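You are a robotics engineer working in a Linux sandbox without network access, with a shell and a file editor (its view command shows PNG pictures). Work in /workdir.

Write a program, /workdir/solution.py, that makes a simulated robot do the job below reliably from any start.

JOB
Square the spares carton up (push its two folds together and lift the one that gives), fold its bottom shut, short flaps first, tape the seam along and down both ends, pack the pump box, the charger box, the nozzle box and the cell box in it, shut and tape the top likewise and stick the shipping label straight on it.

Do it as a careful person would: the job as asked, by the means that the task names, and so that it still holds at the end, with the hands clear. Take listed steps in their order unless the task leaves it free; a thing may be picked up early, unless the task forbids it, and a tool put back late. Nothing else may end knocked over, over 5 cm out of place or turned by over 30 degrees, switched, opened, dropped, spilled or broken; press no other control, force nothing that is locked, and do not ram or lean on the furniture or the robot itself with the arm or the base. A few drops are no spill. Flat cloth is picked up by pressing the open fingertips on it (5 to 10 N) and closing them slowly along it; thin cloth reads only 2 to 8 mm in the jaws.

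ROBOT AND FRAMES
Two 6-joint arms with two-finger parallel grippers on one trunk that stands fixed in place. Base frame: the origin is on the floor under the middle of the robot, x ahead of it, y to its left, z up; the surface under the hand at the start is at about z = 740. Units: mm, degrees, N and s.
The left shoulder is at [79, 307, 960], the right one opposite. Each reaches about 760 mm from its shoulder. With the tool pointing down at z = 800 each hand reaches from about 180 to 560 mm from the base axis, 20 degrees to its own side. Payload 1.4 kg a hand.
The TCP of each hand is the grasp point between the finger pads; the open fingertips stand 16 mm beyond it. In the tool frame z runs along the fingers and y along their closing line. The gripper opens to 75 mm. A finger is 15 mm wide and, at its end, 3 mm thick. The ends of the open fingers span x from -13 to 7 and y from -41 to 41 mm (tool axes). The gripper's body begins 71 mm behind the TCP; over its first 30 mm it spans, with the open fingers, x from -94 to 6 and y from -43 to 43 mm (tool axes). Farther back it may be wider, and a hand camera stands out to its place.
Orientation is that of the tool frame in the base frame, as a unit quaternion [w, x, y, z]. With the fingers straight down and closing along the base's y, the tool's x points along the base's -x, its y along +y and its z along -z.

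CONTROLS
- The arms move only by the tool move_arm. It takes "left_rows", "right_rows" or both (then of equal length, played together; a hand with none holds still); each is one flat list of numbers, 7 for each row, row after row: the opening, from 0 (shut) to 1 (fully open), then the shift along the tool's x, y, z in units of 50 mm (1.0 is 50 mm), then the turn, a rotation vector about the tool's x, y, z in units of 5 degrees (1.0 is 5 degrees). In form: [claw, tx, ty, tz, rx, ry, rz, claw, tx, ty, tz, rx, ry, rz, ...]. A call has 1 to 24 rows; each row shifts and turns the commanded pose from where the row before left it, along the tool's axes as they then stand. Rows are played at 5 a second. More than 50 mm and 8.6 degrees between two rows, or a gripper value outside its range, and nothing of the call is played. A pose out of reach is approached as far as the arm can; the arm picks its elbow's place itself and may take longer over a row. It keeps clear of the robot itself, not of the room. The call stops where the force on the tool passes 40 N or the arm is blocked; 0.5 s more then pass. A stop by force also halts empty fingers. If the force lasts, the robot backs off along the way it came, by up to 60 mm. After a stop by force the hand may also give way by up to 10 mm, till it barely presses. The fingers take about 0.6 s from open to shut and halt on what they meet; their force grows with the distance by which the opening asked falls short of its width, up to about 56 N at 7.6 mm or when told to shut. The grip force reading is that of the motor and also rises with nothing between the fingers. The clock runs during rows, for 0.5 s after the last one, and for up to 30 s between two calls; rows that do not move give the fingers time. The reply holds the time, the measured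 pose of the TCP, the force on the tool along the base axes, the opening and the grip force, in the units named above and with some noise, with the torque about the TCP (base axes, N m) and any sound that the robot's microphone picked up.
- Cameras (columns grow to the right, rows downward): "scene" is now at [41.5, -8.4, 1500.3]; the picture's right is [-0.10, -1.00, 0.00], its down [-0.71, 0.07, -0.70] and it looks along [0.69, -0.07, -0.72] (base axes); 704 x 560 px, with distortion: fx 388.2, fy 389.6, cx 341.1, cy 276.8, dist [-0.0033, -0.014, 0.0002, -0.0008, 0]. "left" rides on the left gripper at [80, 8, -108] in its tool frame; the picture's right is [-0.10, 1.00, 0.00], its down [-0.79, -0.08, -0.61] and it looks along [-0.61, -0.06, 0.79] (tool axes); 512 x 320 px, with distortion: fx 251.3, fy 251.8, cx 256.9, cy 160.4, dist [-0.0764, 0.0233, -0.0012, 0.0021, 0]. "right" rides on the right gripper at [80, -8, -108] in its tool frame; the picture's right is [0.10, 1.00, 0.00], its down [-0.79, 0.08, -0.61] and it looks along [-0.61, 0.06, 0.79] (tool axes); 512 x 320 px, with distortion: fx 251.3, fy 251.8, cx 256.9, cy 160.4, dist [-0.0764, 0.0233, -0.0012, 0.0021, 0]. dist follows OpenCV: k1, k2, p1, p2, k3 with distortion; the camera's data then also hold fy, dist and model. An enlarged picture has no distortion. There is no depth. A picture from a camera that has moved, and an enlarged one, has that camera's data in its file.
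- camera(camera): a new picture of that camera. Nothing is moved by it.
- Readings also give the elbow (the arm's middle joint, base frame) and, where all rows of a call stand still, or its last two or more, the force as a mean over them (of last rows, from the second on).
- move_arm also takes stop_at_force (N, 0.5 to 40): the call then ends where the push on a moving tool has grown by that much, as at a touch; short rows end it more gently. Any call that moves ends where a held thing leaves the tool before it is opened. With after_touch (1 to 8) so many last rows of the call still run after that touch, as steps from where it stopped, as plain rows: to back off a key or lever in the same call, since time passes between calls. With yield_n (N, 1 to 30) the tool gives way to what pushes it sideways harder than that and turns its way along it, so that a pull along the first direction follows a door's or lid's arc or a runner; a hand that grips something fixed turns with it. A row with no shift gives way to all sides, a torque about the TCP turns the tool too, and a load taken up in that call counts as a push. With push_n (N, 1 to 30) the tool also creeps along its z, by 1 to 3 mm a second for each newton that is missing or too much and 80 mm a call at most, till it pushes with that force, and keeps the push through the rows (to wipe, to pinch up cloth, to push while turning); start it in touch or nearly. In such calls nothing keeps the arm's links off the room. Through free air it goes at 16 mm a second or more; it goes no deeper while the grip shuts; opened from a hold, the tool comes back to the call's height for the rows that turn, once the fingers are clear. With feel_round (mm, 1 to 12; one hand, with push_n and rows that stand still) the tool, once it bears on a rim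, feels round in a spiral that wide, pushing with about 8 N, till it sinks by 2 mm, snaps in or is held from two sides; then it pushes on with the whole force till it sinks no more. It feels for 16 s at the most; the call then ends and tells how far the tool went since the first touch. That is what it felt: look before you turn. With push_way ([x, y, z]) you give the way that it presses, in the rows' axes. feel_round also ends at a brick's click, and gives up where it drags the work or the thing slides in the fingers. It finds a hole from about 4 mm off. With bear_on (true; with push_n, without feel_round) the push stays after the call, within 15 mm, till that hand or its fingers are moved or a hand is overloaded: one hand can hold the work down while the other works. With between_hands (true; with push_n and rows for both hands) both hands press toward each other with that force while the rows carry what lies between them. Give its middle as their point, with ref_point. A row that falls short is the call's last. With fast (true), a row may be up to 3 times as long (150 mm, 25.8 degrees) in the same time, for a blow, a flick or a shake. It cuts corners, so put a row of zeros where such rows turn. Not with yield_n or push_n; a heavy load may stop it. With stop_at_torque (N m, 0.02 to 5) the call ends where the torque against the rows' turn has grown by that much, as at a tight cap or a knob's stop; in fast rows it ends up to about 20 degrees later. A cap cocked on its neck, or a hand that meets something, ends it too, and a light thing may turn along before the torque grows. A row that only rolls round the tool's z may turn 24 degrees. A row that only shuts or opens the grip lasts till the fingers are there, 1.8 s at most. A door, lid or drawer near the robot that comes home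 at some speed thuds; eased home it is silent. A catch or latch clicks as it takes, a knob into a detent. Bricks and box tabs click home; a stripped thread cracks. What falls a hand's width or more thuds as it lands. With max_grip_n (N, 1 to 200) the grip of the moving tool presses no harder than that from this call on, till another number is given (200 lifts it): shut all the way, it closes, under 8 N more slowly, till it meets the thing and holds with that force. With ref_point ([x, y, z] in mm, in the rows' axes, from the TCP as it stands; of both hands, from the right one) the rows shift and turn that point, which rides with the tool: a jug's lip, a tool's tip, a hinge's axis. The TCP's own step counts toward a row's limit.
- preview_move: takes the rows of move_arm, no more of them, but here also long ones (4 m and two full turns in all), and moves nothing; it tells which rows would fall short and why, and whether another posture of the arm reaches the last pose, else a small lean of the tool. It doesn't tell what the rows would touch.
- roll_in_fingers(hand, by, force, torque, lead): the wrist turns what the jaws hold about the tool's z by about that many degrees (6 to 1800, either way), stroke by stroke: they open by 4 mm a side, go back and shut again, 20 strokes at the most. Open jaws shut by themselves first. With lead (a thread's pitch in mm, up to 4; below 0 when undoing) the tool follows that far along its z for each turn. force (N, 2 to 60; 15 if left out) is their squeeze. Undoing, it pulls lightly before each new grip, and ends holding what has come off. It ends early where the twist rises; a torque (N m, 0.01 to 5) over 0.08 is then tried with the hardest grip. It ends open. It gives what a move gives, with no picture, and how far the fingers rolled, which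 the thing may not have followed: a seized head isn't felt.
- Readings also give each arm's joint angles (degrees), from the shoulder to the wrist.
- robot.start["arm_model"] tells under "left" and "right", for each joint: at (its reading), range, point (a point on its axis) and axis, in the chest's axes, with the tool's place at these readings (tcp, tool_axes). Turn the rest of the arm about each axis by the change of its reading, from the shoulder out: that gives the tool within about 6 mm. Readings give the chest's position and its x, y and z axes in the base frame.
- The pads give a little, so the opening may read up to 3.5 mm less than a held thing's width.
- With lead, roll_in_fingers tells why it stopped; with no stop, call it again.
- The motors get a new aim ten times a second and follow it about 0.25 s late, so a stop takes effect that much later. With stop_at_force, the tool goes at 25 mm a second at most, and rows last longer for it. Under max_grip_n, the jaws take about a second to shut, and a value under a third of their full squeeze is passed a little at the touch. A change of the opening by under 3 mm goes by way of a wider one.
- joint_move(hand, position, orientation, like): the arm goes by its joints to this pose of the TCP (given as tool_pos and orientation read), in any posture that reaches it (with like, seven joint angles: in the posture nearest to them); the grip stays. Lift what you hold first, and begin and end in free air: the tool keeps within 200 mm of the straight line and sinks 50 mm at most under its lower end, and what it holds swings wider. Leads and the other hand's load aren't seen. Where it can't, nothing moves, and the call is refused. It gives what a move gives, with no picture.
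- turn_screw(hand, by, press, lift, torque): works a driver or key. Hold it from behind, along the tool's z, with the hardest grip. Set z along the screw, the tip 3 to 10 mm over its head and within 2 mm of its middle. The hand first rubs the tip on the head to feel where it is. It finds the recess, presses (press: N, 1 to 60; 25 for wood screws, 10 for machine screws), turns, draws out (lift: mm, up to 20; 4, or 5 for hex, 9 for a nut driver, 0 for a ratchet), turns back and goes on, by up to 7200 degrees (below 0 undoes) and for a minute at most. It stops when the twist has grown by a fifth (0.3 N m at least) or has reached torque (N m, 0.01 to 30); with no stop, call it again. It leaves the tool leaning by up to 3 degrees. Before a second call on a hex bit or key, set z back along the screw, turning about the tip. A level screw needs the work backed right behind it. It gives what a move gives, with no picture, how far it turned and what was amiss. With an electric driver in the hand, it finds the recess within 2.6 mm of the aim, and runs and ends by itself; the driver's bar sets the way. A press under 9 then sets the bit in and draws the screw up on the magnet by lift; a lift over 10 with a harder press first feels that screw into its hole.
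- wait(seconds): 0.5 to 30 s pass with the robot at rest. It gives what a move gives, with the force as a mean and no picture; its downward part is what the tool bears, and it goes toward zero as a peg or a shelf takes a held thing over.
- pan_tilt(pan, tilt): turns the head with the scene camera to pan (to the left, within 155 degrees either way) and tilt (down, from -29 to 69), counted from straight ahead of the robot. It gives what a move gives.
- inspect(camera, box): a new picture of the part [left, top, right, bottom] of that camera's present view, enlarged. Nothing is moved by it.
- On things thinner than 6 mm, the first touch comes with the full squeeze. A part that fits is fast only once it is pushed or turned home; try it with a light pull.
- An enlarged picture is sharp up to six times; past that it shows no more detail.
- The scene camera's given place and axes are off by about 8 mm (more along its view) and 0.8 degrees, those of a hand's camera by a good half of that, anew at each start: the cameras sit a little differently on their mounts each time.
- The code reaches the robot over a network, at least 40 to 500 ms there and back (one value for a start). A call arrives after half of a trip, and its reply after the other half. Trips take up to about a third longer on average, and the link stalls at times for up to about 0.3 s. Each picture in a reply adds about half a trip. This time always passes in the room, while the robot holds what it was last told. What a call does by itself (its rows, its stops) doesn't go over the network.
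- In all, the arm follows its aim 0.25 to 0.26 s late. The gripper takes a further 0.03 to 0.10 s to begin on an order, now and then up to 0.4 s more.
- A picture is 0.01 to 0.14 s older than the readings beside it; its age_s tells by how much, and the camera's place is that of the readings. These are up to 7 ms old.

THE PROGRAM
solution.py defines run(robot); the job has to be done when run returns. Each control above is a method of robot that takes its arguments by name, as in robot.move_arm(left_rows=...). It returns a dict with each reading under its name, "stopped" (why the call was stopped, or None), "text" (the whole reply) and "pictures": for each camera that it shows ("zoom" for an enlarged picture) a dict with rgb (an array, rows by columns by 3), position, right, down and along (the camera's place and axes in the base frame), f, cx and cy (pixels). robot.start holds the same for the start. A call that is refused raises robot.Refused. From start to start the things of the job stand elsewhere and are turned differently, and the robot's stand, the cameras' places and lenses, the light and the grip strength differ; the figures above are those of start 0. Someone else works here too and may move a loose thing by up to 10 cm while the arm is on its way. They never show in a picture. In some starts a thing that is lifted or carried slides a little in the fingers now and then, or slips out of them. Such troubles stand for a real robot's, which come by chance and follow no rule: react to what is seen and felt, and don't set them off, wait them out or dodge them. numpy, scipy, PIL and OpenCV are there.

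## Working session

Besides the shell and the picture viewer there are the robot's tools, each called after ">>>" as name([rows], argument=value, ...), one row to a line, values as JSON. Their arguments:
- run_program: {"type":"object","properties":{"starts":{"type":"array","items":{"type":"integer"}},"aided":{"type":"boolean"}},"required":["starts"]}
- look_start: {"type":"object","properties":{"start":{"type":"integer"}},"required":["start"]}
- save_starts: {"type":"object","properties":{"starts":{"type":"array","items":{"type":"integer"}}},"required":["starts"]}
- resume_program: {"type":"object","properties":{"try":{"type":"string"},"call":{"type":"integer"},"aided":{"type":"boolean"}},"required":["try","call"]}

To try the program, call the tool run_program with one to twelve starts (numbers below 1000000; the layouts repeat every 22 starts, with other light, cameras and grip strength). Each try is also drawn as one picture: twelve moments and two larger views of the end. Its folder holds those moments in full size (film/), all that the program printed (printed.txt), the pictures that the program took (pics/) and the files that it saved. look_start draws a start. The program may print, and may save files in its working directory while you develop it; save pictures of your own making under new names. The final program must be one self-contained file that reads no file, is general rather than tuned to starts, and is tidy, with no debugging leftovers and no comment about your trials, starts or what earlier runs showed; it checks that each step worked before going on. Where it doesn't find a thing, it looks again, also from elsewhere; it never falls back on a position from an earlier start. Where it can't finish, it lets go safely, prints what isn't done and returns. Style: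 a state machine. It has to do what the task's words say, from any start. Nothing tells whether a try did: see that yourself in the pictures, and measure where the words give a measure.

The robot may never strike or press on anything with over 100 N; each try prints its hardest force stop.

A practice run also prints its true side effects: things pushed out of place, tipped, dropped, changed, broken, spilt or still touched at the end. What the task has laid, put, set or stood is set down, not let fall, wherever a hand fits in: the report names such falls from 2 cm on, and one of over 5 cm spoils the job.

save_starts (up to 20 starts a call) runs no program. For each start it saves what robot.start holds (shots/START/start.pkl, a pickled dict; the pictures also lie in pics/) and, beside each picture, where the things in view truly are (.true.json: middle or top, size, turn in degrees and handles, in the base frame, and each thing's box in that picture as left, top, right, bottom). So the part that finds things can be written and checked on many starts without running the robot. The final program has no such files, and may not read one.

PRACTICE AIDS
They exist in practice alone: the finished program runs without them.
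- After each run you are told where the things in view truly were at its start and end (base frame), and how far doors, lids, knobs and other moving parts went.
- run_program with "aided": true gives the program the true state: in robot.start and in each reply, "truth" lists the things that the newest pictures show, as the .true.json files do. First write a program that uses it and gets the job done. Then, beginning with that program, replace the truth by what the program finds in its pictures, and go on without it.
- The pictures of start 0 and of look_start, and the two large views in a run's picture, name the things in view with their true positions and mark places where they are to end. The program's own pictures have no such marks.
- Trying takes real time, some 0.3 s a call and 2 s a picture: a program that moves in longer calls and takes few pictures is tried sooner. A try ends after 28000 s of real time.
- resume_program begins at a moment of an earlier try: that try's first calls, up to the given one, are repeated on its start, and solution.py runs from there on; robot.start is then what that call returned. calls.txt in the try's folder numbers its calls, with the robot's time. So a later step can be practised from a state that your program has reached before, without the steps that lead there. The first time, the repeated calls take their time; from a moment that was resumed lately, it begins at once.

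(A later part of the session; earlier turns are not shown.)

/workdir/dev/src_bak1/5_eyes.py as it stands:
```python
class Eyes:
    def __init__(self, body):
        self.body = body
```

```bash
cd /workdir; cat src/5_eyes.py
```

```text
# ---------------------------------------------------------------------------------------------- seeing

HEAD = (-12.0, 50.0)  # pan and tilt
WOOD = vec(0.15, -0.32)  # colours are the logarithms of red and of blue over green
COLOURS = {"pump": (-0.5, 0.47), "charger": (0.4, -1.15), "nozzle": (-0.7, -0.5), "cell": (0.25, 0.65),
           "gun": (0.95, -0.2), "tape": (0.42, -0.95)}
CIRCLE = yawed(np.arange(0, 360, 15)) @ AHEAD
WHOLE_TABLE = np.array(list(itertools.product((170, 900), (-800, 400), (TABLE_Z, TABLE_Z + 80))))
FINGER_CONE = np.array([(x, side * y, z) for z, y, xs in ((16, 2.5, (-6, 6)), (-14, 13, (-35, 7)))
                        for x in xs for side in (1, -1)])


class Unseen(Trouble):
    """A thing was looked for and not found."""


def soft(value, middle, width):
    """From -1 well under middle to 1 well over it."""
    return np.clip((value - middle) / width, -1, 1)


def mounted(camera, mount):
    """A camera's place and axes, shifted and turned in its own frame."""
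    return camera[0] + camera[1] @ mount[:3], camera[1] @ rotation_of(mount[3:])


def climb(score, start, steps, rounds=2):
    """The numbers near start that score best, and their score."""
    best, steps = np.array(start, float), np.array(steps, float)
    for _ in range(rounds):
        simplex = np.vstack([0 * steps, np.eye(len(steps))]) - 1 / (len(steps) + 1)
        found = minimize(lambda x: -score(*(best + x * steps)), simplex[0], method="Nelder-Mead",
                         options={"initial_simplex": simplex, "xatol": 0.03, "fatol": np.inf, "maxfev": 300})
        best, steps = best + found.x * steps, -steps / 2
    return best, -found.fun


def best_of(score, starts, steps, keep=3):
    """Climbs from the few most promising of many starts."""
    starts = sorted(starts, key=lambda start: -score(*start))[:keep]
    return max((climb(score, start, steps) for start in starts), key=lambda found: found[1])


class View:
    """An enlarged picture of the head camera, as maps that are 1 for a kind of surface and -1 for others."""

    def __init__(self, picture, mount, tone):
        self.given = np.array(picture["position"]), np.array([picture[way] for way in ("right", "down", "along")]).T
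        self.place, self.axes = mounted(self.given, mount)
        self.focal, self.centre = picture["f"], vec(picture["cx"], picture["cy"])
        red, green, blue = np.log(cv2.GaussianBlur(picture["rgb"].astype(np.float32), (0, 0), 1.2) + 2).transpose(2, 0, 1)
        self.tone = tone or self.table_tone(red - green, blue - green, green)
        self.red, self.blue, self.light = red - green - self.tone[0], blue - green - self.tone[1], green - self.tone[2]
        self.warmth = self.red + 0.45 * self.blue  # card is warmer than the table, in light and in shade
        self.clear = np.ones(green.shape, np.float32)  # 0 where an arm may be in the way

    @staticmethod
    def table_tone(red, blue, light):
        """The picture's cast and brightness, from the table, which is the cooler of its two browns."""
        brown = (red > 0.02) & (red < 0.35) & (blue > -0.5) & (blue < -0.2)
        warmth = (red + 0.45 * blue)[brown]
        wood = np.abs(warmth - np.percentile(warmth, 35)) < 0.025
        red, blue, light = (float(np.median(part[brown][wood])) for part in (red, blue, light))
        return red - float(WOOD[0]), blue - float(WOOD[1]), light

    def pixels(self, points, mount=None):
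        place, axes = (self.place, self.axes) if mount is None else mounted(self.given, mount)
        local = (points - place) @ axes
        return local[..., :2] / local[..., 2:] * self.focal + self.centre

    def on_plane(self, pixels, height):
        rays = np.insert((pixels - self.centre) / self.focal, 2, 1, -1) @ self.axes.T
        return self.place + rays * (height - self.place[2]) / rays[..., 2:]

    def scale(self, points):
        """Pixels to the mm."""
        return self.focal / ((points - self.place) @ self.axes[:, 2])

    def hide(self, balls):
        balls = balls[self.scale(balls[:, :3]) > 0]
        for pixel, radius in zip(self.pixels(balls[:, :3]), self.scale(balls[:, :3]) * (balls[:, 3] * 1.2 + 14)):
            cv2.circle(self.clear, np.clip(pixel, -9999, 9999).astype(int).tolist(), int(min(radius, 2000)), 0, -1)

    def coloured(self, name):
        colour = vec(*COLOURS[name])
        x, y = (colour / (colour @ colour)).tolist()
        share = self.red * x + self.blue * y
        return np.minimum(soft(share, 0.62, 0.12), soft(0.33 * share, np.abs(self.red * y - self.blue * x), 0.08))

    def brown(self):
        return np.minimum(soft(-self.blue, 0.18, 0.05), soft(self.red, 0.04, 0.05))

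    def grey(self):
        return soft(0.2, np.hypot(self.red, self.blue), 0.07)

    def white(self):
        return np.minimum(self.grey(), soft(self.light, -0.25, 0.2))

    def dark(self):
        return np.minimum(soft(0.25, np.hypot(self.red, self.blue), 0.07), soft(-self.light, 0.3, 0.2))

    def card(self):
        """Card or tape; the gun's roll, the boxes and black shade count neither way."""
        card = np.minimum(self.brown(), soft(self.warmth, 0.035, 0.02))
        return card * (np.hypot(self.red, self.blue) < 0.6) * (self.light > -2.2)

    def filled(self, weights):
        """A map with the gaps that print leaves in it filled in."""
        size = int(6 * self.scale(self.on_plane(vec(*self.light.shape[::-1]) / 2, TABLE_Z))) | 1
        return cv2.morphologyEx(weights, cv2.MORPH_CLOSE, np.ones((size, size)))

    def bare(self):
        return np.minimum(np.minimum(self.brown(), soft(0.035, self.warmth, 0.02)), soft(self.blue, -0.5, 0.05))

    def outline(self, solids):
        """The pixels that some convex solids, each given by its corners, cover."""
        mask = np.zeros(self.light.shape, np.uint8)
        for corners in solids:
            hull = cv2.convexHull((self.pixels(corners).clip(-9999, 9999) * 16).astype(np.int32))
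            cv2.fillConvexPoly(mask, hull, 1, shift=4)
        return mask

    def cover(self, weights, solids):
        mask = self.outline(solids)
        return cv2.mean(weights, mask)[0] * cv2.countNonZero(mask)

    def share(self, weights, solids):
        """The mean of a map over what is seen of some solids."""
        return self.cover(weights * self.clear, solids) / max(self.cover(self.clear, solids), 30)

    def blobs(self, weights, height, count=4):
        """Where the largest patches of a map lie, if they are at that height over the table's room."""
        mask = cv2.morphologyEx((weights > 0).astype(np.uint8), cv2.MORPH_OPEN, np.ones((3, 3)))
        _, _, stats, middles = cv2.connectedComponentsWithStats(mask)
        places = self.on_plane(middles[1 + np.argsort(-stats[1:, 4])], height)[:, :2]
        return places[((places > WHOLE_TABLE[0, :2]) & (places < WHOLE_TABLE[-1, :2])).all(1)][:count]

    def edge_score(self, blur):
        """A function that tells how well the visible edges of some sheets lie on edges of the picture.

        An edge is a step in warmth or light, or the line of fluting where card is cut.
        """
        fluting = np.abs(self.light - cv2.GaussianBlur(self.light, (0, 0), 3)) * (self.light > -1.8)
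        maps = np.dstack([np.clip(self.warmth, -0.02, 0.09) / 0.04, self.light / 0.2, self.clear, fluting / 0.04])
        maps = cv2.GaussianBlur(maps, (0, 0), blur)
        along = np.linspace(0.06, 0.94, 12)[:, None]

        def score(sheets):
            sheets = np.array(sheets)
            points = (sheets[:, :, None] * (1 - along) + np.roll(sheets, -1, 1)[:, :, None] * along).reshape(-1, 12, 3)
            first, second = sheets[:, 1] - sheets[:, 0], sheets[:, 3] - sheets[:, 0]
            normals = np.cross(first, second)
            into_sheet = np.linalg.inv(np.stack([first, second, normals], -1))
            start = np.einsum("sij,snj->sni", into_sheet, points.reshape(1, -1, 3) - sheets[:, :1])
            ray = np.einsum("sij,nj->sni", into_sheet, unit(self.place - points.reshape(-1, 3)))
            far = -start[..., 2:] / ray[..., 2:]
            inside = np.abs(start[..., :2] + ray[..., :2] * far - 0.5).max(-1) < 0.495
            seen = ~(inside & (far[..., 0] > 5)).any(0).reshape(-1, 12)
            pixels = self.pixels(points)
            run = pixels[:, -1] - pixels[:, 0]
            aside = (unit(run + 1e-6)[:, ::-1] * (1, -1) * blur * 1.5)[:, None]
            one, on, other = (cv2.remap(maps, (pixels + way * aside).astype(np.float32), None, cv2.INTER_LINEAR)
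                              for way in (1, 0, -1))
            step = np.sqrt(((one - other)[..., :2] ** 2).sum(-1) + on[..., 3] ** 2)
            worth = (step / (step + 1) - 0.3) * seen * (on[..., 2] > 0.98)
            facing = np.abs((unit(normals) * unit(self.place - sheets.mean(1))).sum(1))
            return worth.mean(1) @ (np.linalg.norm(run, axis=1) * np.repeat(np.minimum(1, facing / 0.15), 4))
        return score

    # ---- finding things; each gives what it found and how sure it is, from -1 to 1

    def find_fingertip(self, place, axes):
        """The pixel of the shut fingers' tip."""
        tip, size = place + axes @ FINGERTIP, int(15 * self.scale(place))
        u, v = self.pixels(tip).astype(int)
        cone = self.outline([place + FINGER_CONE @ axes.T])[v - size:v + size + 1, u - size:u + size + 1]
        disc = cv2.circle(np.zeros(cone.shape, np.float32), (size, size), size, 1, -1)
        pattern = np.where(cone, disc / (disc * cone).sum(), -disc / (disc * (1 - cone)).sum()) / 2
        _, sure, _, corner = cv2.minMaxLoc(cv2.matchTemplate(self.dark(), pattern, cv2.TM_CCORR))
        return self.pixels(tip) + corner - vec(u, v) + size, sure

    def find_box(self, name, floor=TABLE_Z):
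        """A box is its own colour and whatever else near that is not brown: its white stripe and its print."""
        colour = (self.coloured(name) * self.clear > 0).astype(np.uint8)
        others = np.max([self.coloured(other) for other in COLOURS if other not in (name, "tape")], 0)
        weights = np.minimum(soft(np.hypot(self.red - 0.19, 0.8 * (self.blue + 0.35)), 0.17, 0.05), -others)
        weights = (np.minimum(self.filled(weights), 0.7) + np.float32(0.3) * colour) * self.clear

        def score(x, y, yaw):
            return self.cover(weights, [box_corners(box_block(name, x, y, yaw, floor))])

        starts = [(*(place + yawed(yaw)[:2, 1] * aside), yaw) for place in self.blobs(colour, floor + 25)
                  for yaw in range(0, 180, 20) for aside in (-10, 0, 10)]
        if not starts:
            return None, -1
        box = box_block(name, *best_of(score, starts, (8, 8, 12))[0], floor)
        return box, min(self.share(weights, [box_corners(box)]), 3 * self.share(colour, [box_corners(box)]))

    def find_gun(self):
        red = self.coloured("gun") * self.clear

        def score(*pose):
            gun = Gun(*pose)
            return self.cover(red, gun_red_parts(gun.centre, gun.axes))

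        starts = [(*(place - yawed(yaw)[:2] @ ROLL), yaw) for place in self.blobs(red, TABLE_Z + 58)
                  for yaw in range(0, 360, 8)]
        if not starts:
            return None, -1
        gun = Gun(*best_of(score, starts, (8, 8, 5))[0])
        return gun, self.share(red, gun_red_parts(gun.centre, gun.axes))

    def find_label(self):
        """The label as it lies on its dark feeder."""
        paper, dark = self.filled(self.white()) * self.clear, self.dark() * self.clear
        on_label = paper - dark

        def score(*pose):
            label = label_block(*pose)
            return self.cover(on_label, [box_corners(label)]) + self.cover(dark, [box_corners(feeder_block(label))]) / 2

        starts = [(x + ahead, y + aside, yaw) for x, y in self.blobs(dark, LABEL_Z - 20, 6)
                  for ahead in (-45, -15) for aside in (-20, 0, 20) for yaw in range(-40, 41, 20)]
        if not starts:
            return None, -1
        label = label_block(*best_of(score, starts, (10, 10, 10))[0])
        return label, self.share(paper, [box_corners(label)])

    def find_leaflet(self):
        """The middle of the leaflet's foot, where white paper meets the table, and its yaw."""
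        paper, brown = self.filled(self.white()) * self.clear, self.brown() * self.clear

        def strip(x, y, yaw, reach):
            foot, half = vec(x, y, TABLE_Z), yawed(yaw) @ LEFT * 210
            return [sheet(foot - half, foot + half, yawed(yaw) @ reach)]

        def score(*pose):
            return self.cover(paper, strip(*pose, vec(14, 0, 38))) + self.cover(brown, strip(*pose, -AHEAD * 20))

        pose, _ = best_of(score, itertools.product(range(450, 850, 15), range(-450, 0, 50), (0,)), (10, 25, 3))
        return tuple(pose), self.share(paper, strip(*pose, vec(14, 0, 38)))

    def find_sheets(self, build, starts, steps, scans=()):
        """Fits a thing of card, which build makes from some numbers, first by its outline and then by its edges.

        scans lists (index, values): those numbers are tried through their whole range as well.
        """
        card = self.card() * self.clear
        scale = self.scale(build(*starts[0]).sheets()[0][0])
        coarse, fine = self.edge_score(3.5 * scale), self.edge_score(1.6 * scale)

        def score(edges, *numbers):
            sheets = build(*numbers).sheets()
            return self.cover(card, sheets) / (scale * 14) + (edges(sheets) if edges else 0)

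        def scanned(edges, numbers):
            for index, values in scans:
                tries = [np.concatenate([numbers[:index], [value], numbers[index + 1:]]) for value in values]
                numbers = max(tries, key=lambda numbers: score(edges, *numbers))
            return numbers

        rest = starts[0][3:]
        pose = best_of(lambda *pose: score(None, *pose, *rest), [start[:3] for start in starts], (15, 15, 6), 1)[0]
        numbers = scanned(coarse, np.concatenate([pose, rest]))
        numbers = climb(lambda *numbers: score(coarse, *numbers), numbers, steps, 1)[0]
        numbers = climb(lambda *numbers: score(fine, *numbers), scanned(fine, numbers), np.array(steps) / 2)[0]
        thing = build(*numbers)
        return thing, self.share(card, thing.sheets())

    def find_tube(self, guess, wide):
        return self.find_sheets(lambda x, y, yaw, angle: Tube(x, y, yaw, max(angle, 0), guess.shut),
                                [(*pose, guess.angle) for pose in poses_near(*guess.foot[:2], guess.yaw, wide)],
                                (6, 6, 2, 5), [(3, range(0, 130, 4))])

    def find_carton(self, guess, wide, loose):
        """The flaps named in loose may stand at any angle; the others are taken to be as guessed."""
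        def build(x, y, yaw, skew, *flaps):
            return Carton(x, y, yaw, guess.stilts, guess.flaps | dict(zip(loose, flaps)), np.clip(skew, -12, 12))

        rest = guess.skew, *(guess.flaps[side] for side in loose)
        return self.find_sheets(build, [(*pose, *rest) for pose in poses_near(*guess.centre[:2], guess.yaw, wide)],
                                (5, 5, 2, 2) + (6,) * len(loose), [(4 + k, range(-9, 100, 3)) for k in range(len(loose))])

    def find_stuck_label(self, carton):
        paper = self.filled(self.white()) * self.clear * self.outline([carton.top + CIRCLE * 160])
        paper = np.where(self.outline(carton.sheets()), paper, np.minimum(paper, 0))

        def score(*pose):
            return self.cover(paper, [box_corners(label_block(*pose, carton.top[2]))])

        starts = [(*place, carton.yaw + yaw) for place in self.blobs(paper, carton.top[2]) for yaw in range(0, 180, 15)]
        if not starts:
            return None, -1
        label = label_block(*best_of(score, starts, (8, 8, 6))[0], carton.top[2])
        return label, self.share(paper, [box_corners(label)])


def poses_near(x, y, yaw, wide):
    steps = range(-240, 241, 60) if wide else (-40, 0, 40)
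    return [(x + dx, y + dy, yaw + turned) for dx in steps for dy in steps for turned in (-20, 0, 20)]


def solids_of(thing):
    if isinstance(thing, Block):
        return [box_corners(thing)]
    return [box_corners(block) for block in thing.blocks()]


class Eyes:
    """The head camera: aims enlarged pictures, finds things in them, and calibrates itself and the arms."""

    def __init__(self, body):
        self.body = body
        self.mount = np.zeros(6)  # how far the camera is shifted and turned from where it is said to be
        self.tone = self.head = self.wide = self.last = None
        self.sightings = []

    def turn_head(self, head):
        if head != self.head:
            self.head = head
            self.body.take(self.body.robot.pan_tilt(pan=head[0], tilt=head[1]))
            self.body.wait(0.5)
            self.wide = View(self.body.robot.camera(camera="scene")["pictures"]["scene"], self.mount, (0, 0, 0))

    def view(self, points, margin=50.0, head=HEAD):
        """A new picture that shows some points with a margin round them."""
        self.turn_head(head)
        pixels, whole = self.wide.pixels(points, self.mount), vec(*self.wide.light.shape[::-1])
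        size = np.ptp(pixels, axis=0) + 2 * margin * self.wide.scale(points).max()
        size = whole * np.clip((size / whole).max(), 1 / 6, 1)
        corner = np.clip((pixels.min(0) + pixels.max(0) - size) / 2, 0, whole - size)
        reply = self.body.robot.inspect(camera="scene", box=np.append(corner, corner + size).astype(int).tolist())
        view = View(reply["pictures"]["zoom"], self.mount, self.tone)
        self.tone = view.tone
        for arm in self.body.arms:
            view.hide(arm.balls()[0])
        return view

    def find(self, what, guess, finder, least):
        """Looks closely where a thing should be; failing that over the whole table, also with the head turned.

        finder takes a view, a guess and whether to search widely; least is how sure it has to be.
        """
        heads = [HEAD, (HEAD[0] + 25, HEAD[1] + 8), (HEAD[0] - 25, HEAD[1] + 8)]
        for head in ([None] if guess else []) + heads:
            thing = finder(self.view(WHOLE_TABLE, 0, head), guess, True)[0] if head else guess
            for _ in range(2):
                if thing is None:
                    break
                points = np.vstack(solids_of(thing))
                view = self.view(points, head=head or HEAD)
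                thing, sure = finder(view, thing, False)
                if sure > least and np.linalg.norm(np.vstack(solids_of(thing)).mean(0) - points.mean(0)) < 40:
                    self.last = what, view, points, solids_of(thing)
                    return thing
        raise Unseen(f"the {what} is not to be seen")

    def make_sure_unmoved(self):
        """Looks whether bare table has come to light where the thing last found was."""
        if self.last:
            (what, before, points, solids), self.last = self.last, None
            now = self.view(points)
            if now.focal == before.focal:
                there = (before.outline(solids) * before.clear * now.clear > 0) & (before.bare() < -0.5)
                gone = cv2.erode((there & (now.bare() > 0.3)).astype(np.uint8), np.ones((5, 5))).sum()
                if gone > max(0.04 * there.sum(), 60 * now.scale(points[0]) ** 2):
                    raise Trouble(f"the {what} has been moved")

    def tube(self, guess):
        return self.find("carton", guess, View.find_tube, 0.72)

    def carton(self, guess, loose=()):
        return self.find("carton", guess, lambda view, near, wide: view.find_carton(near, wide, loose), 0.7)

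    def gun(self, guess):
        return self.find("tape gun", guess, lambda view, *_: view.find_gun(), 0.6)

    def label(self, guess):
        return self.find("label", guess, lambda view, *_: view.find_label(), 0.8)

    def stuck_label(self, carton):
        return self.find("label", carton, lambda view, *_: view.find_stuck_label(carton), 0.7)

    def box(self, name, guess, but=()):
        """A box on the table; but lists things that are not to be mistaken for it."""
        def finder(view, *_):
            view.clear *= 1 - view.outline([solid for thing in but for solid in solids_of(thing)])
            return view.find_box(name)

        return self.find(f"{name} box", guess, finder, 0.5)

    def packed_box(self, name, guess, carton):
        """A box in the open carton, as far as the near side lets it be seen; None if there is none."""
        view = self.view(box_corners(guess), 70)
        near = [carton.flap_sheet("near"), carton.wall_sheet("near")]
        view.clear *= view.outline([np.vstack(carton.sheets())]) * (1 - cv2.dilate(view.outline(near), np.ones((15, 15))))
        box, sure = view.find_box(name, guess.centre[2] - guess.half[2])
        return box if sure > 0.4 else None

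    def table(self):
        """The leaflet's foot, and the corners of the part of the table that is in view."""
        for _ in range(3):
            view = self.view(WHOLE_TABLE, 0)
            leaflet, sure = view.find_leaflet()
            if sure > 0.35:
                brown = cv2.morphologyEx((view.brown() > 0).astype(np.uint8), cv2.MORPH_OPEN, np.ones((9, 9)))
                x, y, _ = view.on_plane(np.argwhere(brown)[:, ::-1], TABLE_Z).T
                near = (x < leaflet[0]) & (np.abs(y - leaflet[1]) < 520)
                return leaflet, np.percentile([x[near], y[near]], (0.5, 99.5), axis=1), view
        raise Unseen("the leaflet is not to be seen")

    def sight(self, arm, on_table=False):
        """Notes where the camera sees an arm's shut fingertips."""
        view = self.view(arm.tip()[None], 80)
        pixel, sure = view.find_fingertip(*arm.pose())
        if sure > 0.7:
            self.sightings.append((arm, arm.read, view.given, (pixel - view.centre) / view.focal, on_table))
        return sure > 0.7

    def calibrate(self):
        """Fits the camera's mount, the arms' bases and their joints' zeros to the sightings; tells the misfit."""
        spread = np.concatenate([[8, 8, 10, 0.8, 0.8, 0.8]] + [[5, 5, 5, 1, 1, 1, 2, 2, 2]] * 2)

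        def adopt(numbers):
            self.mount = numbers[:6]
            for arm, own in zip(self.body.arms, numbers[6:].reshape(2, 9)):
                arm.base, arm.offsets = Arm(arm.name).base + own[:3], own[3:]

        def misfit(shares):
            adopt(shares * spread)
            misses = []
            for arm, q, given, ray, on_table in self.sightings:
                place, axes = arm.pose(q)
                tip, (camera, camera_axes) = place + axes @ FINGERTIP, mounted(given, self.mount)
                local = (tip - camera) @ camera_axes
                misses += [*(local[:2] - ray * local[2]), on_table * (tip[2] - np.abs(axes[2]) @ TIP_HALF - TABLE_Z)]
            return np.concatenate([misses, shares])

        fit = least_squares(misfit, np.zeros(len(spread)), loss="soft_l1", f_scale=2.0)
        return np.median(np.linalg.norm(misfit(fit.x)[:-len(spread)].reshape(-1, 3), axis=1))
```

```bash
cd /workdir; sed -n 1,440p src/6_job.py
```

```text
# ---------------------------------------------------------------------------------------------- the job

PARKED = vec(-75, -25, 140, 0, 90, 0)  # both arms stand aside like this, out of the head camera's way
TABLE = Block(vec(600, 0, TABLE_Z - 40), EYE, vec(430, 1200, 40))
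NO_FORCE = np.zeros(3)
ROOMY = 6.0  # a plan that costs more than this is not tried
CARRY_YAW, TAPING_YAW = 2.0, 33.0  # how the carton is turned for lifting it, and for taping it
MOST_VISITS = 20

# Where each box is set down: how far across the carton, and on what height. The first two are then pushed apart.
LANES = {"pump": (33, 0), "charger": (-31, 0), "nozzle": (4, 0), "cell": (4, 26)}
LABEL_ASIDE = -43.0  # the label goes on the near flap
PINCH = 17.0  # how much of the label lies between the fingers

# The roller's way over the carton: its place along the seam and above the top, the gun's forward tilt,
# and the roller's push along the seam and upward.
UP_THE_END = [(-160, -50, -25, 0, 0), (-136, -50, -25, 5.5, 0), (-136, -28, -25, 5.5, 0), (-136, -6, -25, 5.5, 0)]
ON_TO_THE_TOP = [(-135, 6, -25, 3, 0), (-129, 19, -20, 1, 0), (-114, 19, -10, 0, 0), (-110, 12.5, 0, 0, -8),
                 (-80, 12.5, 0, 1, -8), (-50, 12.5, 0, 1, -8)]
ALONG_THE_TOP = [(-15, 12.5, 0, 1, -8), (20, 12.5, 5, 1, -8), (55, 12.5, 15, 1, -8), (88, 12.5, 30, 1, -7.5),
                 (113, 12.5, 44, 1, -7)]
DOWN_THE_END = [(134, 10, 49, 1, -3), (144, -4, 52, 0, -1), (144, -15, 53, 0, 0), (136, -15, 53, -5, -0.5),
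                (136, -32, 53, -5, -1), (136, -50, 53, -5, -1), (136, -50, 45, -4, 0), (137, -50, 35, -3, 0),
                (140, -50, 25, -2, 0)]
OFF_THE_END = [(150, -44, 30, 0, 0), (170, 0, 30, 0, 0), (160, 60, 20, 0, 0)]


class Job:
    """The state machine: each state does one step and names the next."""

    def __init__(self, robot):
        self.body = Body(robot)
        self.left, self.right = self.body.arms
        self.eyes = Eyes(self.body)
        self.carton = self.gun_home = self.label = self.leaflet = self.spot = None
        self.lying = {}  # the gun and the boxes, as long as they lie on the table
        self.packed = {}
        self.grips = dict.fromkeys(self.body.arms)
        self.bottom_taped = False
        self.visits = Counter()

    def run(self):
        state = self.survey
        while state:
            state = self.step(state)

    def step(self, state):
        """Runs one state. After trouble the hands come clear and the state looks and tries again."""
        name = state.__name__
        self.visits[name] += 1
        if self.visits[name] > MOST_VISITS:
            return self.give_up
        try:
            return state()
        except Trouble as trouble:
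            print(f"{name}: {trouble}")
            self.come_clear()
            return self.square if name in ("pop_open", "raise_walls") else state

    def give_up(self):
        print("not done")

    def come_clear(self):
        """Takes the push off, draws the hands back and parks them."""
        busy = [arm for arm in self.body.arms if np.abs(arm.told - PARKED).max() > 8]
        for arm in busy:
            self.body.reset(arm)
        for arm in busy:
            try:
                back = UP - arm.pose()[1][:, 2]
                self.body.move({arm: arm.bearing(arm.line(arm.read, arm.shifted(arm.read, back * 30)))}, pace=10.0)
                self.park(arm)
            except Trouble as trouble:
                print(f"the {arm.name} arm did not come clear: {trouble}")

    # ---- the room, and getting about in it

    def room(self, but=None):
        """Everything that stands about, apart from the carton and from the thing named."""
        blocks = [TABLE] + leaflet_blocks(*self.leaflet) + [feeder_block(self.label)]
        for name, thing in self.lying.items():
            if name != but:
                blocks += thing.blocks() if name == "gun" else [thing]
        return blocks

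    def travel(self, arm, goal, but=None, pace=40.0):
        """Takes one arm to goal through free air."""
        other = self.body.other(arm)
        blocks = self.room(but) + self.carton.blocks()
        way = arm.route(goal, blocks, other.balls()[0])
        if way is None:
            raise Trouble(f"no way for the {arm.name} arm")
        self.body.move({arm: arm.bearing(way)}, pace=pace if arm.load is NO_LOAD else 25.0)

    def park(self, *arms):
        for arm in arms or self.body.arms:
            if np.abs(arm.told - PARKED).max() > 8:
                self.travel(arm, PARKED)

    def backed_off(self, arm, q, away, blocks, opening=None):
        """The roomiest posture a little way back from a touch."""
        back = -arm.pose(q)[1][:, 2]
        shifts = [unit(way) * far for way in (away, away + back, away + UP, away + back + UP, 3 * away + back)
                  for far in (18, 30, 45)]
        choices = np.array([arm.shifted(q, shift) for shift in shifts])
        return choices[np.argmin(arm.cost(choices, choices, blocks, opening=opening)
                                 + np.exp(-np.array(shifts) @ away / 6) * 3)]

    def pair(self, what, left, right, left_choices=None, right_choices=None, swivel=(24, 24)):
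        """Plans both hands' touches so that they keep clear of each other; whichever first is better."""
        jobs = {self.left: (left, left_choices, swivel[0]), self.right: (right, right_choices, swivel[1])}
        best = None
        for first, second in (self.body.arms, self.body.arms[::-1]):
            touches, choices, turn_limit = jobs[first]
            plans = {first: first.plan(touches, choices, swivel=turn_limit)}
            others = [thinned(first.balls(q, touch.opening)[0]) for q, touch in zip(plans[first].free, touches)]
            touches, choices, turn_limit = jobs[second]
            plans[second] = second.plan(touches, choices, others, turn_limit)
            if best is None or total_cost(plans) < total_cost(best):
                best = plans
            if total_cost(best) < 1:
                break
        self.note(what, best)
        return best

    def note(self, what, plans):
        pass

    def engage(self, plans, touches, away=()):
        """Brings the hands to just short of their first touch, then on to it."""
        if total_cost(plans) > ROOMY:
            raise Trouble("no room for the hands")
        for arm, plan in plans.items():
            touch = touches[arm][0]
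            arm.opening = arm.width = touch.opening
            way = away[arm] if arm in away else -touch.into
            self.travel(arm, self.backed_off(arm, plan.free[0], way, touch.blocks, touch.opening))
        self.body.move({arm: plan.free[0] for arm, plan in plans.items()}, pace=8.0)

    def play(self, plans, what, pace=8.0):
        for k in range(len(next(iter(plans.values())).free)):
            self.body.move({arm: plan.pressing[k] for arm, plan in plans.items()}, pace=pace)
            self.trace(what, k)

    def let_go(self, away):
        """Takes the push off and backs each hand off, in the direction given for it."""
        self.body.move({arm: arm.read for arm in away}, pace=10.0, settle=1)
        blocks = self.room() + self.carton.blocks()
        self.body.move({arm: self.backed_off(arm, arm.told, way, blocks) for arm, way in away.items()}, pace=10.0)

    def feel_table(self, postures):
        """Sets the fingertips on the table, lifts them a hair and tells how far off each arm's height is."""
        down = {}
        for arm, q in postures.items():
            place, axes = arm.pose(q)
            down[arm] = arm.shifted(q, UP * (TABLE_Z + 2 - (place + axes @ FINGERTIP)[2]))
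        self.body.move({arm: arm.shifted(q, UP * 10) for arm, q in down.items()}, pace=10.0, settle=0)
        self.body.move({arm: q + arm.give(q, arm.pose(q)[0], -UP * 2.5) for arm, q in down.items()}, pace=3.0)
        level = {arm: float(np.clip(arm.tip()[2] - TABLE_Z - 2, -6, 4)) for arm in down}
        self.trace("table", *level.values())
        self.body.move({arm: arm.shifted(q, UP * (level[arm] + 2)) for arm, q in down.items()}, pace=6.0)
        return {arm: offset + 2 for arm, offset in level.items()}

    # ---- the states

    def survey(self):
        self.body.move({arm: arm.told for arm in self.body.arms}, settle=0)
        for arm in self.body.arms:
            self.body.reset(arm)
        self.eyes.calibrate()
        self.leaflet, self.label, self.lying, self.carton = self.eyes.survey()
        self.gun_home = self.lying["gun"]
        self.spot = self.work_spot()
        return self.square

    def work_spot(self):
        """Where the carton is to stand: short of the leaflet, between the boxes and the gun."""
        x = np.clip(420, self.leaflet[0] - 235, self.leaflet[0] - 195)
        for y in range(-150, -330, -10):
            ring = Carton(x, y, TAPING_YAW, True).blocks()
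            corners = np.vstack([box_corners(self.lying[name]) for name in BOX_SIZES])
            if gaps_to_blocks(np.column_stack([corners, 0 * corners[:, 0]]), ring).min() > 25 \
                    and y + 100 < corners[:, 1].min():
                break
        return vec(x, y)

    def pop_open(self):
        """Pushes the two folds together and lifts the right one until the creases give."""
        tube = self.carton
        inward = {self.left: -tube.along, self.right: tube.along}
        room = self.room()[1:] + [TABLE._replace(centre=TABLE.centre - UP * 2)]

        def touches(angle, squeeze, aside):
            fold = tube.foot + tube.along * (HALF_LENGTH - 1) + tube.ahead * aside - UP
            lifted = tube.bent(angle).on_wall(-1, 168)[0] + tube.ahead * aside + UP * 1
            line = unit(fold - lifted)
            hold = -tube.along * squeeze * (line @ tube.along) - UP * np.clip(squeeze / 5 - 2, 0, 3)
            return {self.left: Touch(fold, -tube.along, hold, room, how=ANYHOW),
                    self.right: Touch(lifted, tube.along, line * squeeze, room, how=ANYHOW)}

        def plan_at(aside):
            plans = {}
            for arm, way in inward.items():
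                leans = itertools.product((22, 28, 33), range(-10, 46, 5), (1, -1))
                choices = [tool_axes(turn(tube.along, -forward) @ (way * math.tan(math.radians(lean)) - UP),
                                     tube.along * sign) for lean, forward, sign in leans]
                first = touches(0, 22, aside)[arm]
                run_up = first._replace(point=first.point - way * 24)
                plans[arm] = arm.plan([run_up, first, touches(60, 3, aside)[arm]], np.array(choices), swivel=0)
            return total_cost(plans) + abs(aside) / 100, aside, plans

        _, aside, plans = min(map(plan_at, (0, -18, 18, -36, 36)), key=lambda option: option[0])
        self.note("pop", plans)
        if total_cost(plans) > 2 * ROOMY:
            raise Trouble("no room for the hands at the folds")

        def posture(angle, squeeze):
            return {arm: arm.touching(touch._replace(point=touch.point + UP * level[arm]), plans[arm].axes[0])[1]
                    for arm, touch in touches(angle, squeeze, aside).items()}

        level = dict.fromkeys(plans, 0.0)
        beside = {arm: arm.shifted(q, -inward[arm] * 24) for arm, q in posture(0.0, 0.0).items()}
        for arm, q in beside.items():
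            arm.opening = 0.0
            self.travel(arm, arm.shifted(q, UP * 40))
        level = self.feel_table(beside)
        self.body.move(posture(0.0, 0.0), pace=5.0, settle=0)
        self.body.move(posture(0.0, 8.0), pace=6.0)
        hardest = min(27.0, 18.0 + 3 * self.visits["pop_open"])
        for angle in range(0, 55, 6):
            squeeze = hardest - max(0, angle - 12) / 5
            self.body.move(posture(angle, squeeze), pace=10.0, jolts=0)
            felt = self.right.push(self.right.tip()) @ unit(self.left.tip() - self.right.tip())
            self.trace("pop", angle, squeeze, felt)
            if felt < 0.6 * squeeze:
                break
        self.body.move(posture(angle + 15, 3.0), pace=12.0)
        self.trace("pop", angle)
        self.body.wait(4)
        self.body.move(posture(20, 0.0), pace=10.0)
        self.carton = tube.bent(20)
        self.body.move({arm: arm.shifted(arm.told, UP * 25 - inward[arm] * 35) for arm in plans}, pace=10.0)
        self.park()
        return self.square

    def raise_walls(self):
        """The left finger is a stop at the walls' foot; the edge of the right one pushes the top fold toward it."""
        tube, room = self.carton, self.room()
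        angles = np.linspace(tube.angle - 4, 112, 9)
        foot = tube.foot + tube.along * (HALF_LENGTH + 1) + UP * 2
        options = []
        for forward in (0, 15, 30, 45):
            touches, choices = {self.left: [], self.right: []}, []
            for angle in angles:
                bent = tube.bent(angle)
                fold = bent.on_wall(-1, 2 * HALF_WIDTH + CARD / 2)[0]
                push = turn(tube.ahead, max(-23, 8 - 0.42 * angle)) @ tube.along
                down = turn(push, -forward) @ np.cross(push, tube.ahead)
                tip = fold + down * np.clip(fold[2] - TABLE_Z - 12, 8, 28) - push * 6
                force = push * (2.5 if angle < 60 else 1.8)
                touches[self.left].append(Touch(foot, -tube.along, -tube.along * 2 - UP * 2.5, room + bent.blocks()))
                touches[self.right].append(Touch(tip, np.zeros(3), force, room, how=ANYHOW))
                choices.append(tool_axes(down, np.cross(down, push))[None])
            options.append((self.right.plan(touches[self.right], choices).cost + forward / 200, touches, choices))
        _, touches, choices = min(options, key=lambda option: option[0])
        plans = self.pair("raise", touches[self.left], touches[self.right], None, choices, swivel=(0, 24))
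        self.engage(plans, touches, {self.right: UP * 0.5 - tube.along})
        self.play(plans, "raise")
        self.body.wait(6)
        self.body.move({arm: plan.free[:2:-1] for arm, plan in plans.items()}, pace=10.0)
        self.carton = tube.bent(60)
        self.let_go({self.left: tube.along, self.right: UP * 0.5 - tube.along})
        self.park()
        return self.square

    def square(self):
        """Bends the walls far past square and holds them there, so that they spring back to square."""
        tube = self.carton = self.eyes.tube(self.carton)
        if tube.angle < 7:
            return self.pop_open
        if tube.angle < 48:
            return self.raise_walls
        if abs(tube.angle - 90) < 4.5 or tube.shut:
            return self.stand
        angles = np.linspace(tube.angle, 135, 2 + int((135 - tube.angle) / 14))
        room, touches = self.room(), {self.left: [], self.right: []}
        for angle, share in zip(angles, np.linspace(0, 1, len(angles))):
            bent = Tube(*(tube.foot - tube.along * 50 * share)[:2], tube.yaw * (1 - share / 2), angle)
            (low, into_left), (high, into_right) = bent.on_wall(1, 80), bent.on_wall(-1, 158)
            force = unit(low - high) * 4.0 * min(1, 0.2 + share * 2)
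            touches[self.left].append(Touch(low, into_left, -force, room + bent.blocks()))
            touches[self.right].append(Touch(high, into_right, force, room + bent.blocks()))
        for arm in touches:
            touches[arm].append(touches[arm][-1]._replace(force=touches[arm][-1].force * 2.5))
        plans = self.pair("square", touches[self.left], touches[self.right])
        self.engage(plans, touches)
        self.play(plans, "square")
        self.body.wait(6)
        back = max(0, int(np.searchsorted(angles, 85)) - 1)
        self.body.move({arm: plan.free[back:][::-1] for arm, plan in plans.items()}, pace=8.0)
        self.carton = Tube(*bent.foot[:2], bent.yaw, 90)
        self.let_go({self.left: tube.along, self.right: -tube.along})
        self.park()
        return self.square

    def plan_carry(self, start, end, rolls, ends):
        """Holds the carton by its end walls and moves it from start to end, rolling it about its length.

        start and end are (middle, yaw); ends tells how far it reaches below and above its middle at roll 0.
        The left hand's open fingertips turn it; the right hand's shut ones are the pivot.
        """
        count = 2 + int(max(abs(rolls[1] - rolls[0]) / 15, abs(end[1] - start[1]) / 12))
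        poses = [(start[0], start[1], rolls[0])]
        for share in np.linspace(0, 1, count):
            roll = rolls[0] + (rolls[1] - rolls[0]) * share
            c, s = cos_sin(roll)
            middle = start[0] + (end[0] - start[0]) * share
            middle[2] = TABLE_Z + max(ends[0] * c, -ends[1] * c) + (HALF_WIDTH + CARD / 2) * abs(s) + 20
            poses.append((middle, start[1] + (end[1] - start[1]) * share, roll))
        poses.append((end[0] - UP * 3, end[1], rolls[1]))
        spins = [across + off for across in (90, 270) for off in range(-45, 46, 15)]
        spin, tilt = np.array(list(itertools.product(spins, range(-40, 41, 8)))).T
        room, touches, choices = self.room(), {self.left: [], self.right: []}, []
        for middle, yaw, roll in poses:
            axes = yawed(yaw) @ turn(LEFT, roll)
            hull = Block(middle + axes[:, 2] * (ends[1] - ends[0]) / 2, axes,
                         vec(HALF_WIDTH, HALF_LENGTH, sum(ends) / 2) + CARD / 2)
            for arm, opening in ((self.left, 72.0), (self.right, 0.0)):
                into = -axes[:, 1] * arm.side
                touches[arm].append(Touch(middle - into * hull.half[1], into, into * 6.5 + UP * 0.6, room + [hull],
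                                          opening, how=GRIPPING))
            choices.append(axes @ turn(LEFT, spin) @ turn(UP, tilt) @ tool_axes(-LEFT, UP))
        return self.pair("carry", touches[self.left], touches[self.right], choices, swivel=(8, 24)), touches

    def carry(self, plans, touches, result):
        self.engage(plans, touches)
        for k in range(len(touches[self.left])):
            self.body.move({arm: plan.pressing[k] for arm, plan in plans.items()}, pace=10.0)
            self.trace("carry", k)
            if not getattr(self,'mock',0) and not 215 < np.linalg.norm(self.left.tip() - self.right.tip()) < 285:
                raise Trouble("the carton is not between the hands")
        self.carton = result
        self.body.move({arm: plan.free[-1] for arm, plan in plans.items()}, pace=8.0)
        self.let_go({arm: result.along * arm.side for arm in plans})
        self.park()

    def stand(self):
        """Rolls the lying carton's near end up."""
        tube = self.carton
        result = Carton(*self.spot, CARRY_YAW, not tube.shut)
        self.carry(*self.plan_carry((tube.middle(), tube.yaw), (result.centre, result.yaw), (-90, 0),
                                    (HALF_HEIGHT + FLAP * result.stilts, HALF_HEIGHT + FLAP)), result)
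        return self.pack if tube.shut else self.fold_short

    def lay_down(self):
        """Rolls the taped bottom away from the robot, which is half of turning the carton over."""
        carton = self.carton = self.eyes.carton(self.carton)
        if abs(carton.yaw - CARRY_YAW) > 8:
            self.swivel_carton(CARRY_YAW)
            return self.lay_down
        result = Tube(*self.spot, CARRY_YAW, 90, shut=True)
        self.carry(*self.plan_carry((carton.centre, carton.yaw), (result.middle(), result.yaw), (0, 90),
                                    (HALF_HEIGHT + FLAP, HALF_HEIGHT)), result)
        return self.square

    def fold_pair(self, sides, up, moment, angles):
        """Folds two facing flaps inward together, so that their pushes cancel."""
        carton, room = self.carton, self.room()
        sides = dict(zip(self.body.arms, sides))
        best = None
        for aside in (0, 30, -30):
            touches = {arm: [] for arm in sides}
            for share in np.linspace(0, 1, 7):
                bent = carton.folded(**{side: carton.flaps[side] + (angles - carton.flaps[side]) * share
                                        for side in sides.values()})
                for arm, side in sides.items():
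                    point, into = bent.on_flap(side, up, aside)
                    force = into * moment / up * 1000 * min(1, 0.15 + share * 3)
                    touches[arm].append(Touch(point, into, force, room + bent.blocks()))
            plans = self.pair("fold", touches[self.left], touches[self.right])
            if best is None or total_cost(plans) < total_cost(best[0]):
                best = plans, touches
            if total_cost(plans) < 1:
                break
        plans, touches = best
        self.engage(plans, touches)
        self.play(plans, "fold")
        self.body.wait(5)
        self.body.move({arm: plan.free[:2:-1] for arm, plan in plans.items()}, pace=10.0)
        self.carton = carton.folded(**dict.fromkeys(sides.values(), angles * 0.6))
        self.let_go({arm: -touches[arm][3].into for arm in plans})
        self.park()

    def fold_short(self):
        carton = self.carton = self.eyes.carton(self.carton)
        if min(carton.flaps[side] for side in SHORT_FLAPS) < 45:
            self.fold_pair(SHORT_FLAPS, 60, 0.22, 110)
            return self.fold_short
        return self.crease_short

    def crease_short(self):
        """Pinches a short flap against its wall, far past shut, so that it springs back to shut."""
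        carton = self.carton = self.eyes.carton(self.carton)
        springy = [(arm, side) for arm, side in zip(self.body.arms, SHORT_FLAPS) if carton.flaps[side] < 87]
        if not springy:
            return self.fold_long
        arm, side = springy[0]
        middle, out, half = carton.hinge(side)
        choices = []
        for lean, forward, sign in itertools.product((15, 20, 25, 30), range(-60, 61, 10), (1, -1)):
            c, s = cos_sin(lean)
            closing = -out * c + UP * s
            choices.append(tool_axes(turn(closing, forward) @ (-out * s - UP * c), closing * sign))
        first = min(carton.flaps[side], 85)
        stages = [(first, 58, 75), ((first + 107) / 2, 58, 70), (107, 55, 62), (125, 51, 50), (137, 47, 40),
                  (152, 42, 24)]
        best = None
        for aside, sign in itertools.product((0, 25, 45), (1, -1)):
            touches = []
            for angle, up, opening in stages:
                bent = carton.folded(**{side: angle})
                blocks = self.room() + [block for block, name in zip(bent.blocks(), list(SIDES) * 2) if name != side]
                touches.append(Touch(bent.on_flap(side, up, aside)[0], -UP, -UP * 3, blocks, opening, sign, ANYHOW))
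            plan = arm.plan(touches, np.array(choices[sign < 0::2]), swivel=0)
            if best is None or plan.cost + aside / 200 < best[0]:
                best = plan.cost + aside / 200, plan, touches
        _, plan, touches = best
        self.note("crease", {arm: plan})
        self.engage({arm: plan}, {arm: touches})
        for q, touch in zip(plan.pressing, touches):
            arm.opening = touch.opening
            self.body.move({arm: q}, pace=6.0)
            self.trace("crease", touch.opening)
        self.body.wait(6)
        for k in (3, 1):
            arm.opening = touches[k].opening
            self.body.move({arm: plan.free[k]}, pace=8.0)
        self.carton = carton.folded(**{side: 90})
        self.body.move({arm: arm.shifted(arm.told, -plan.axes[0][:, 2] * 50)})
        self.park(arm)
```

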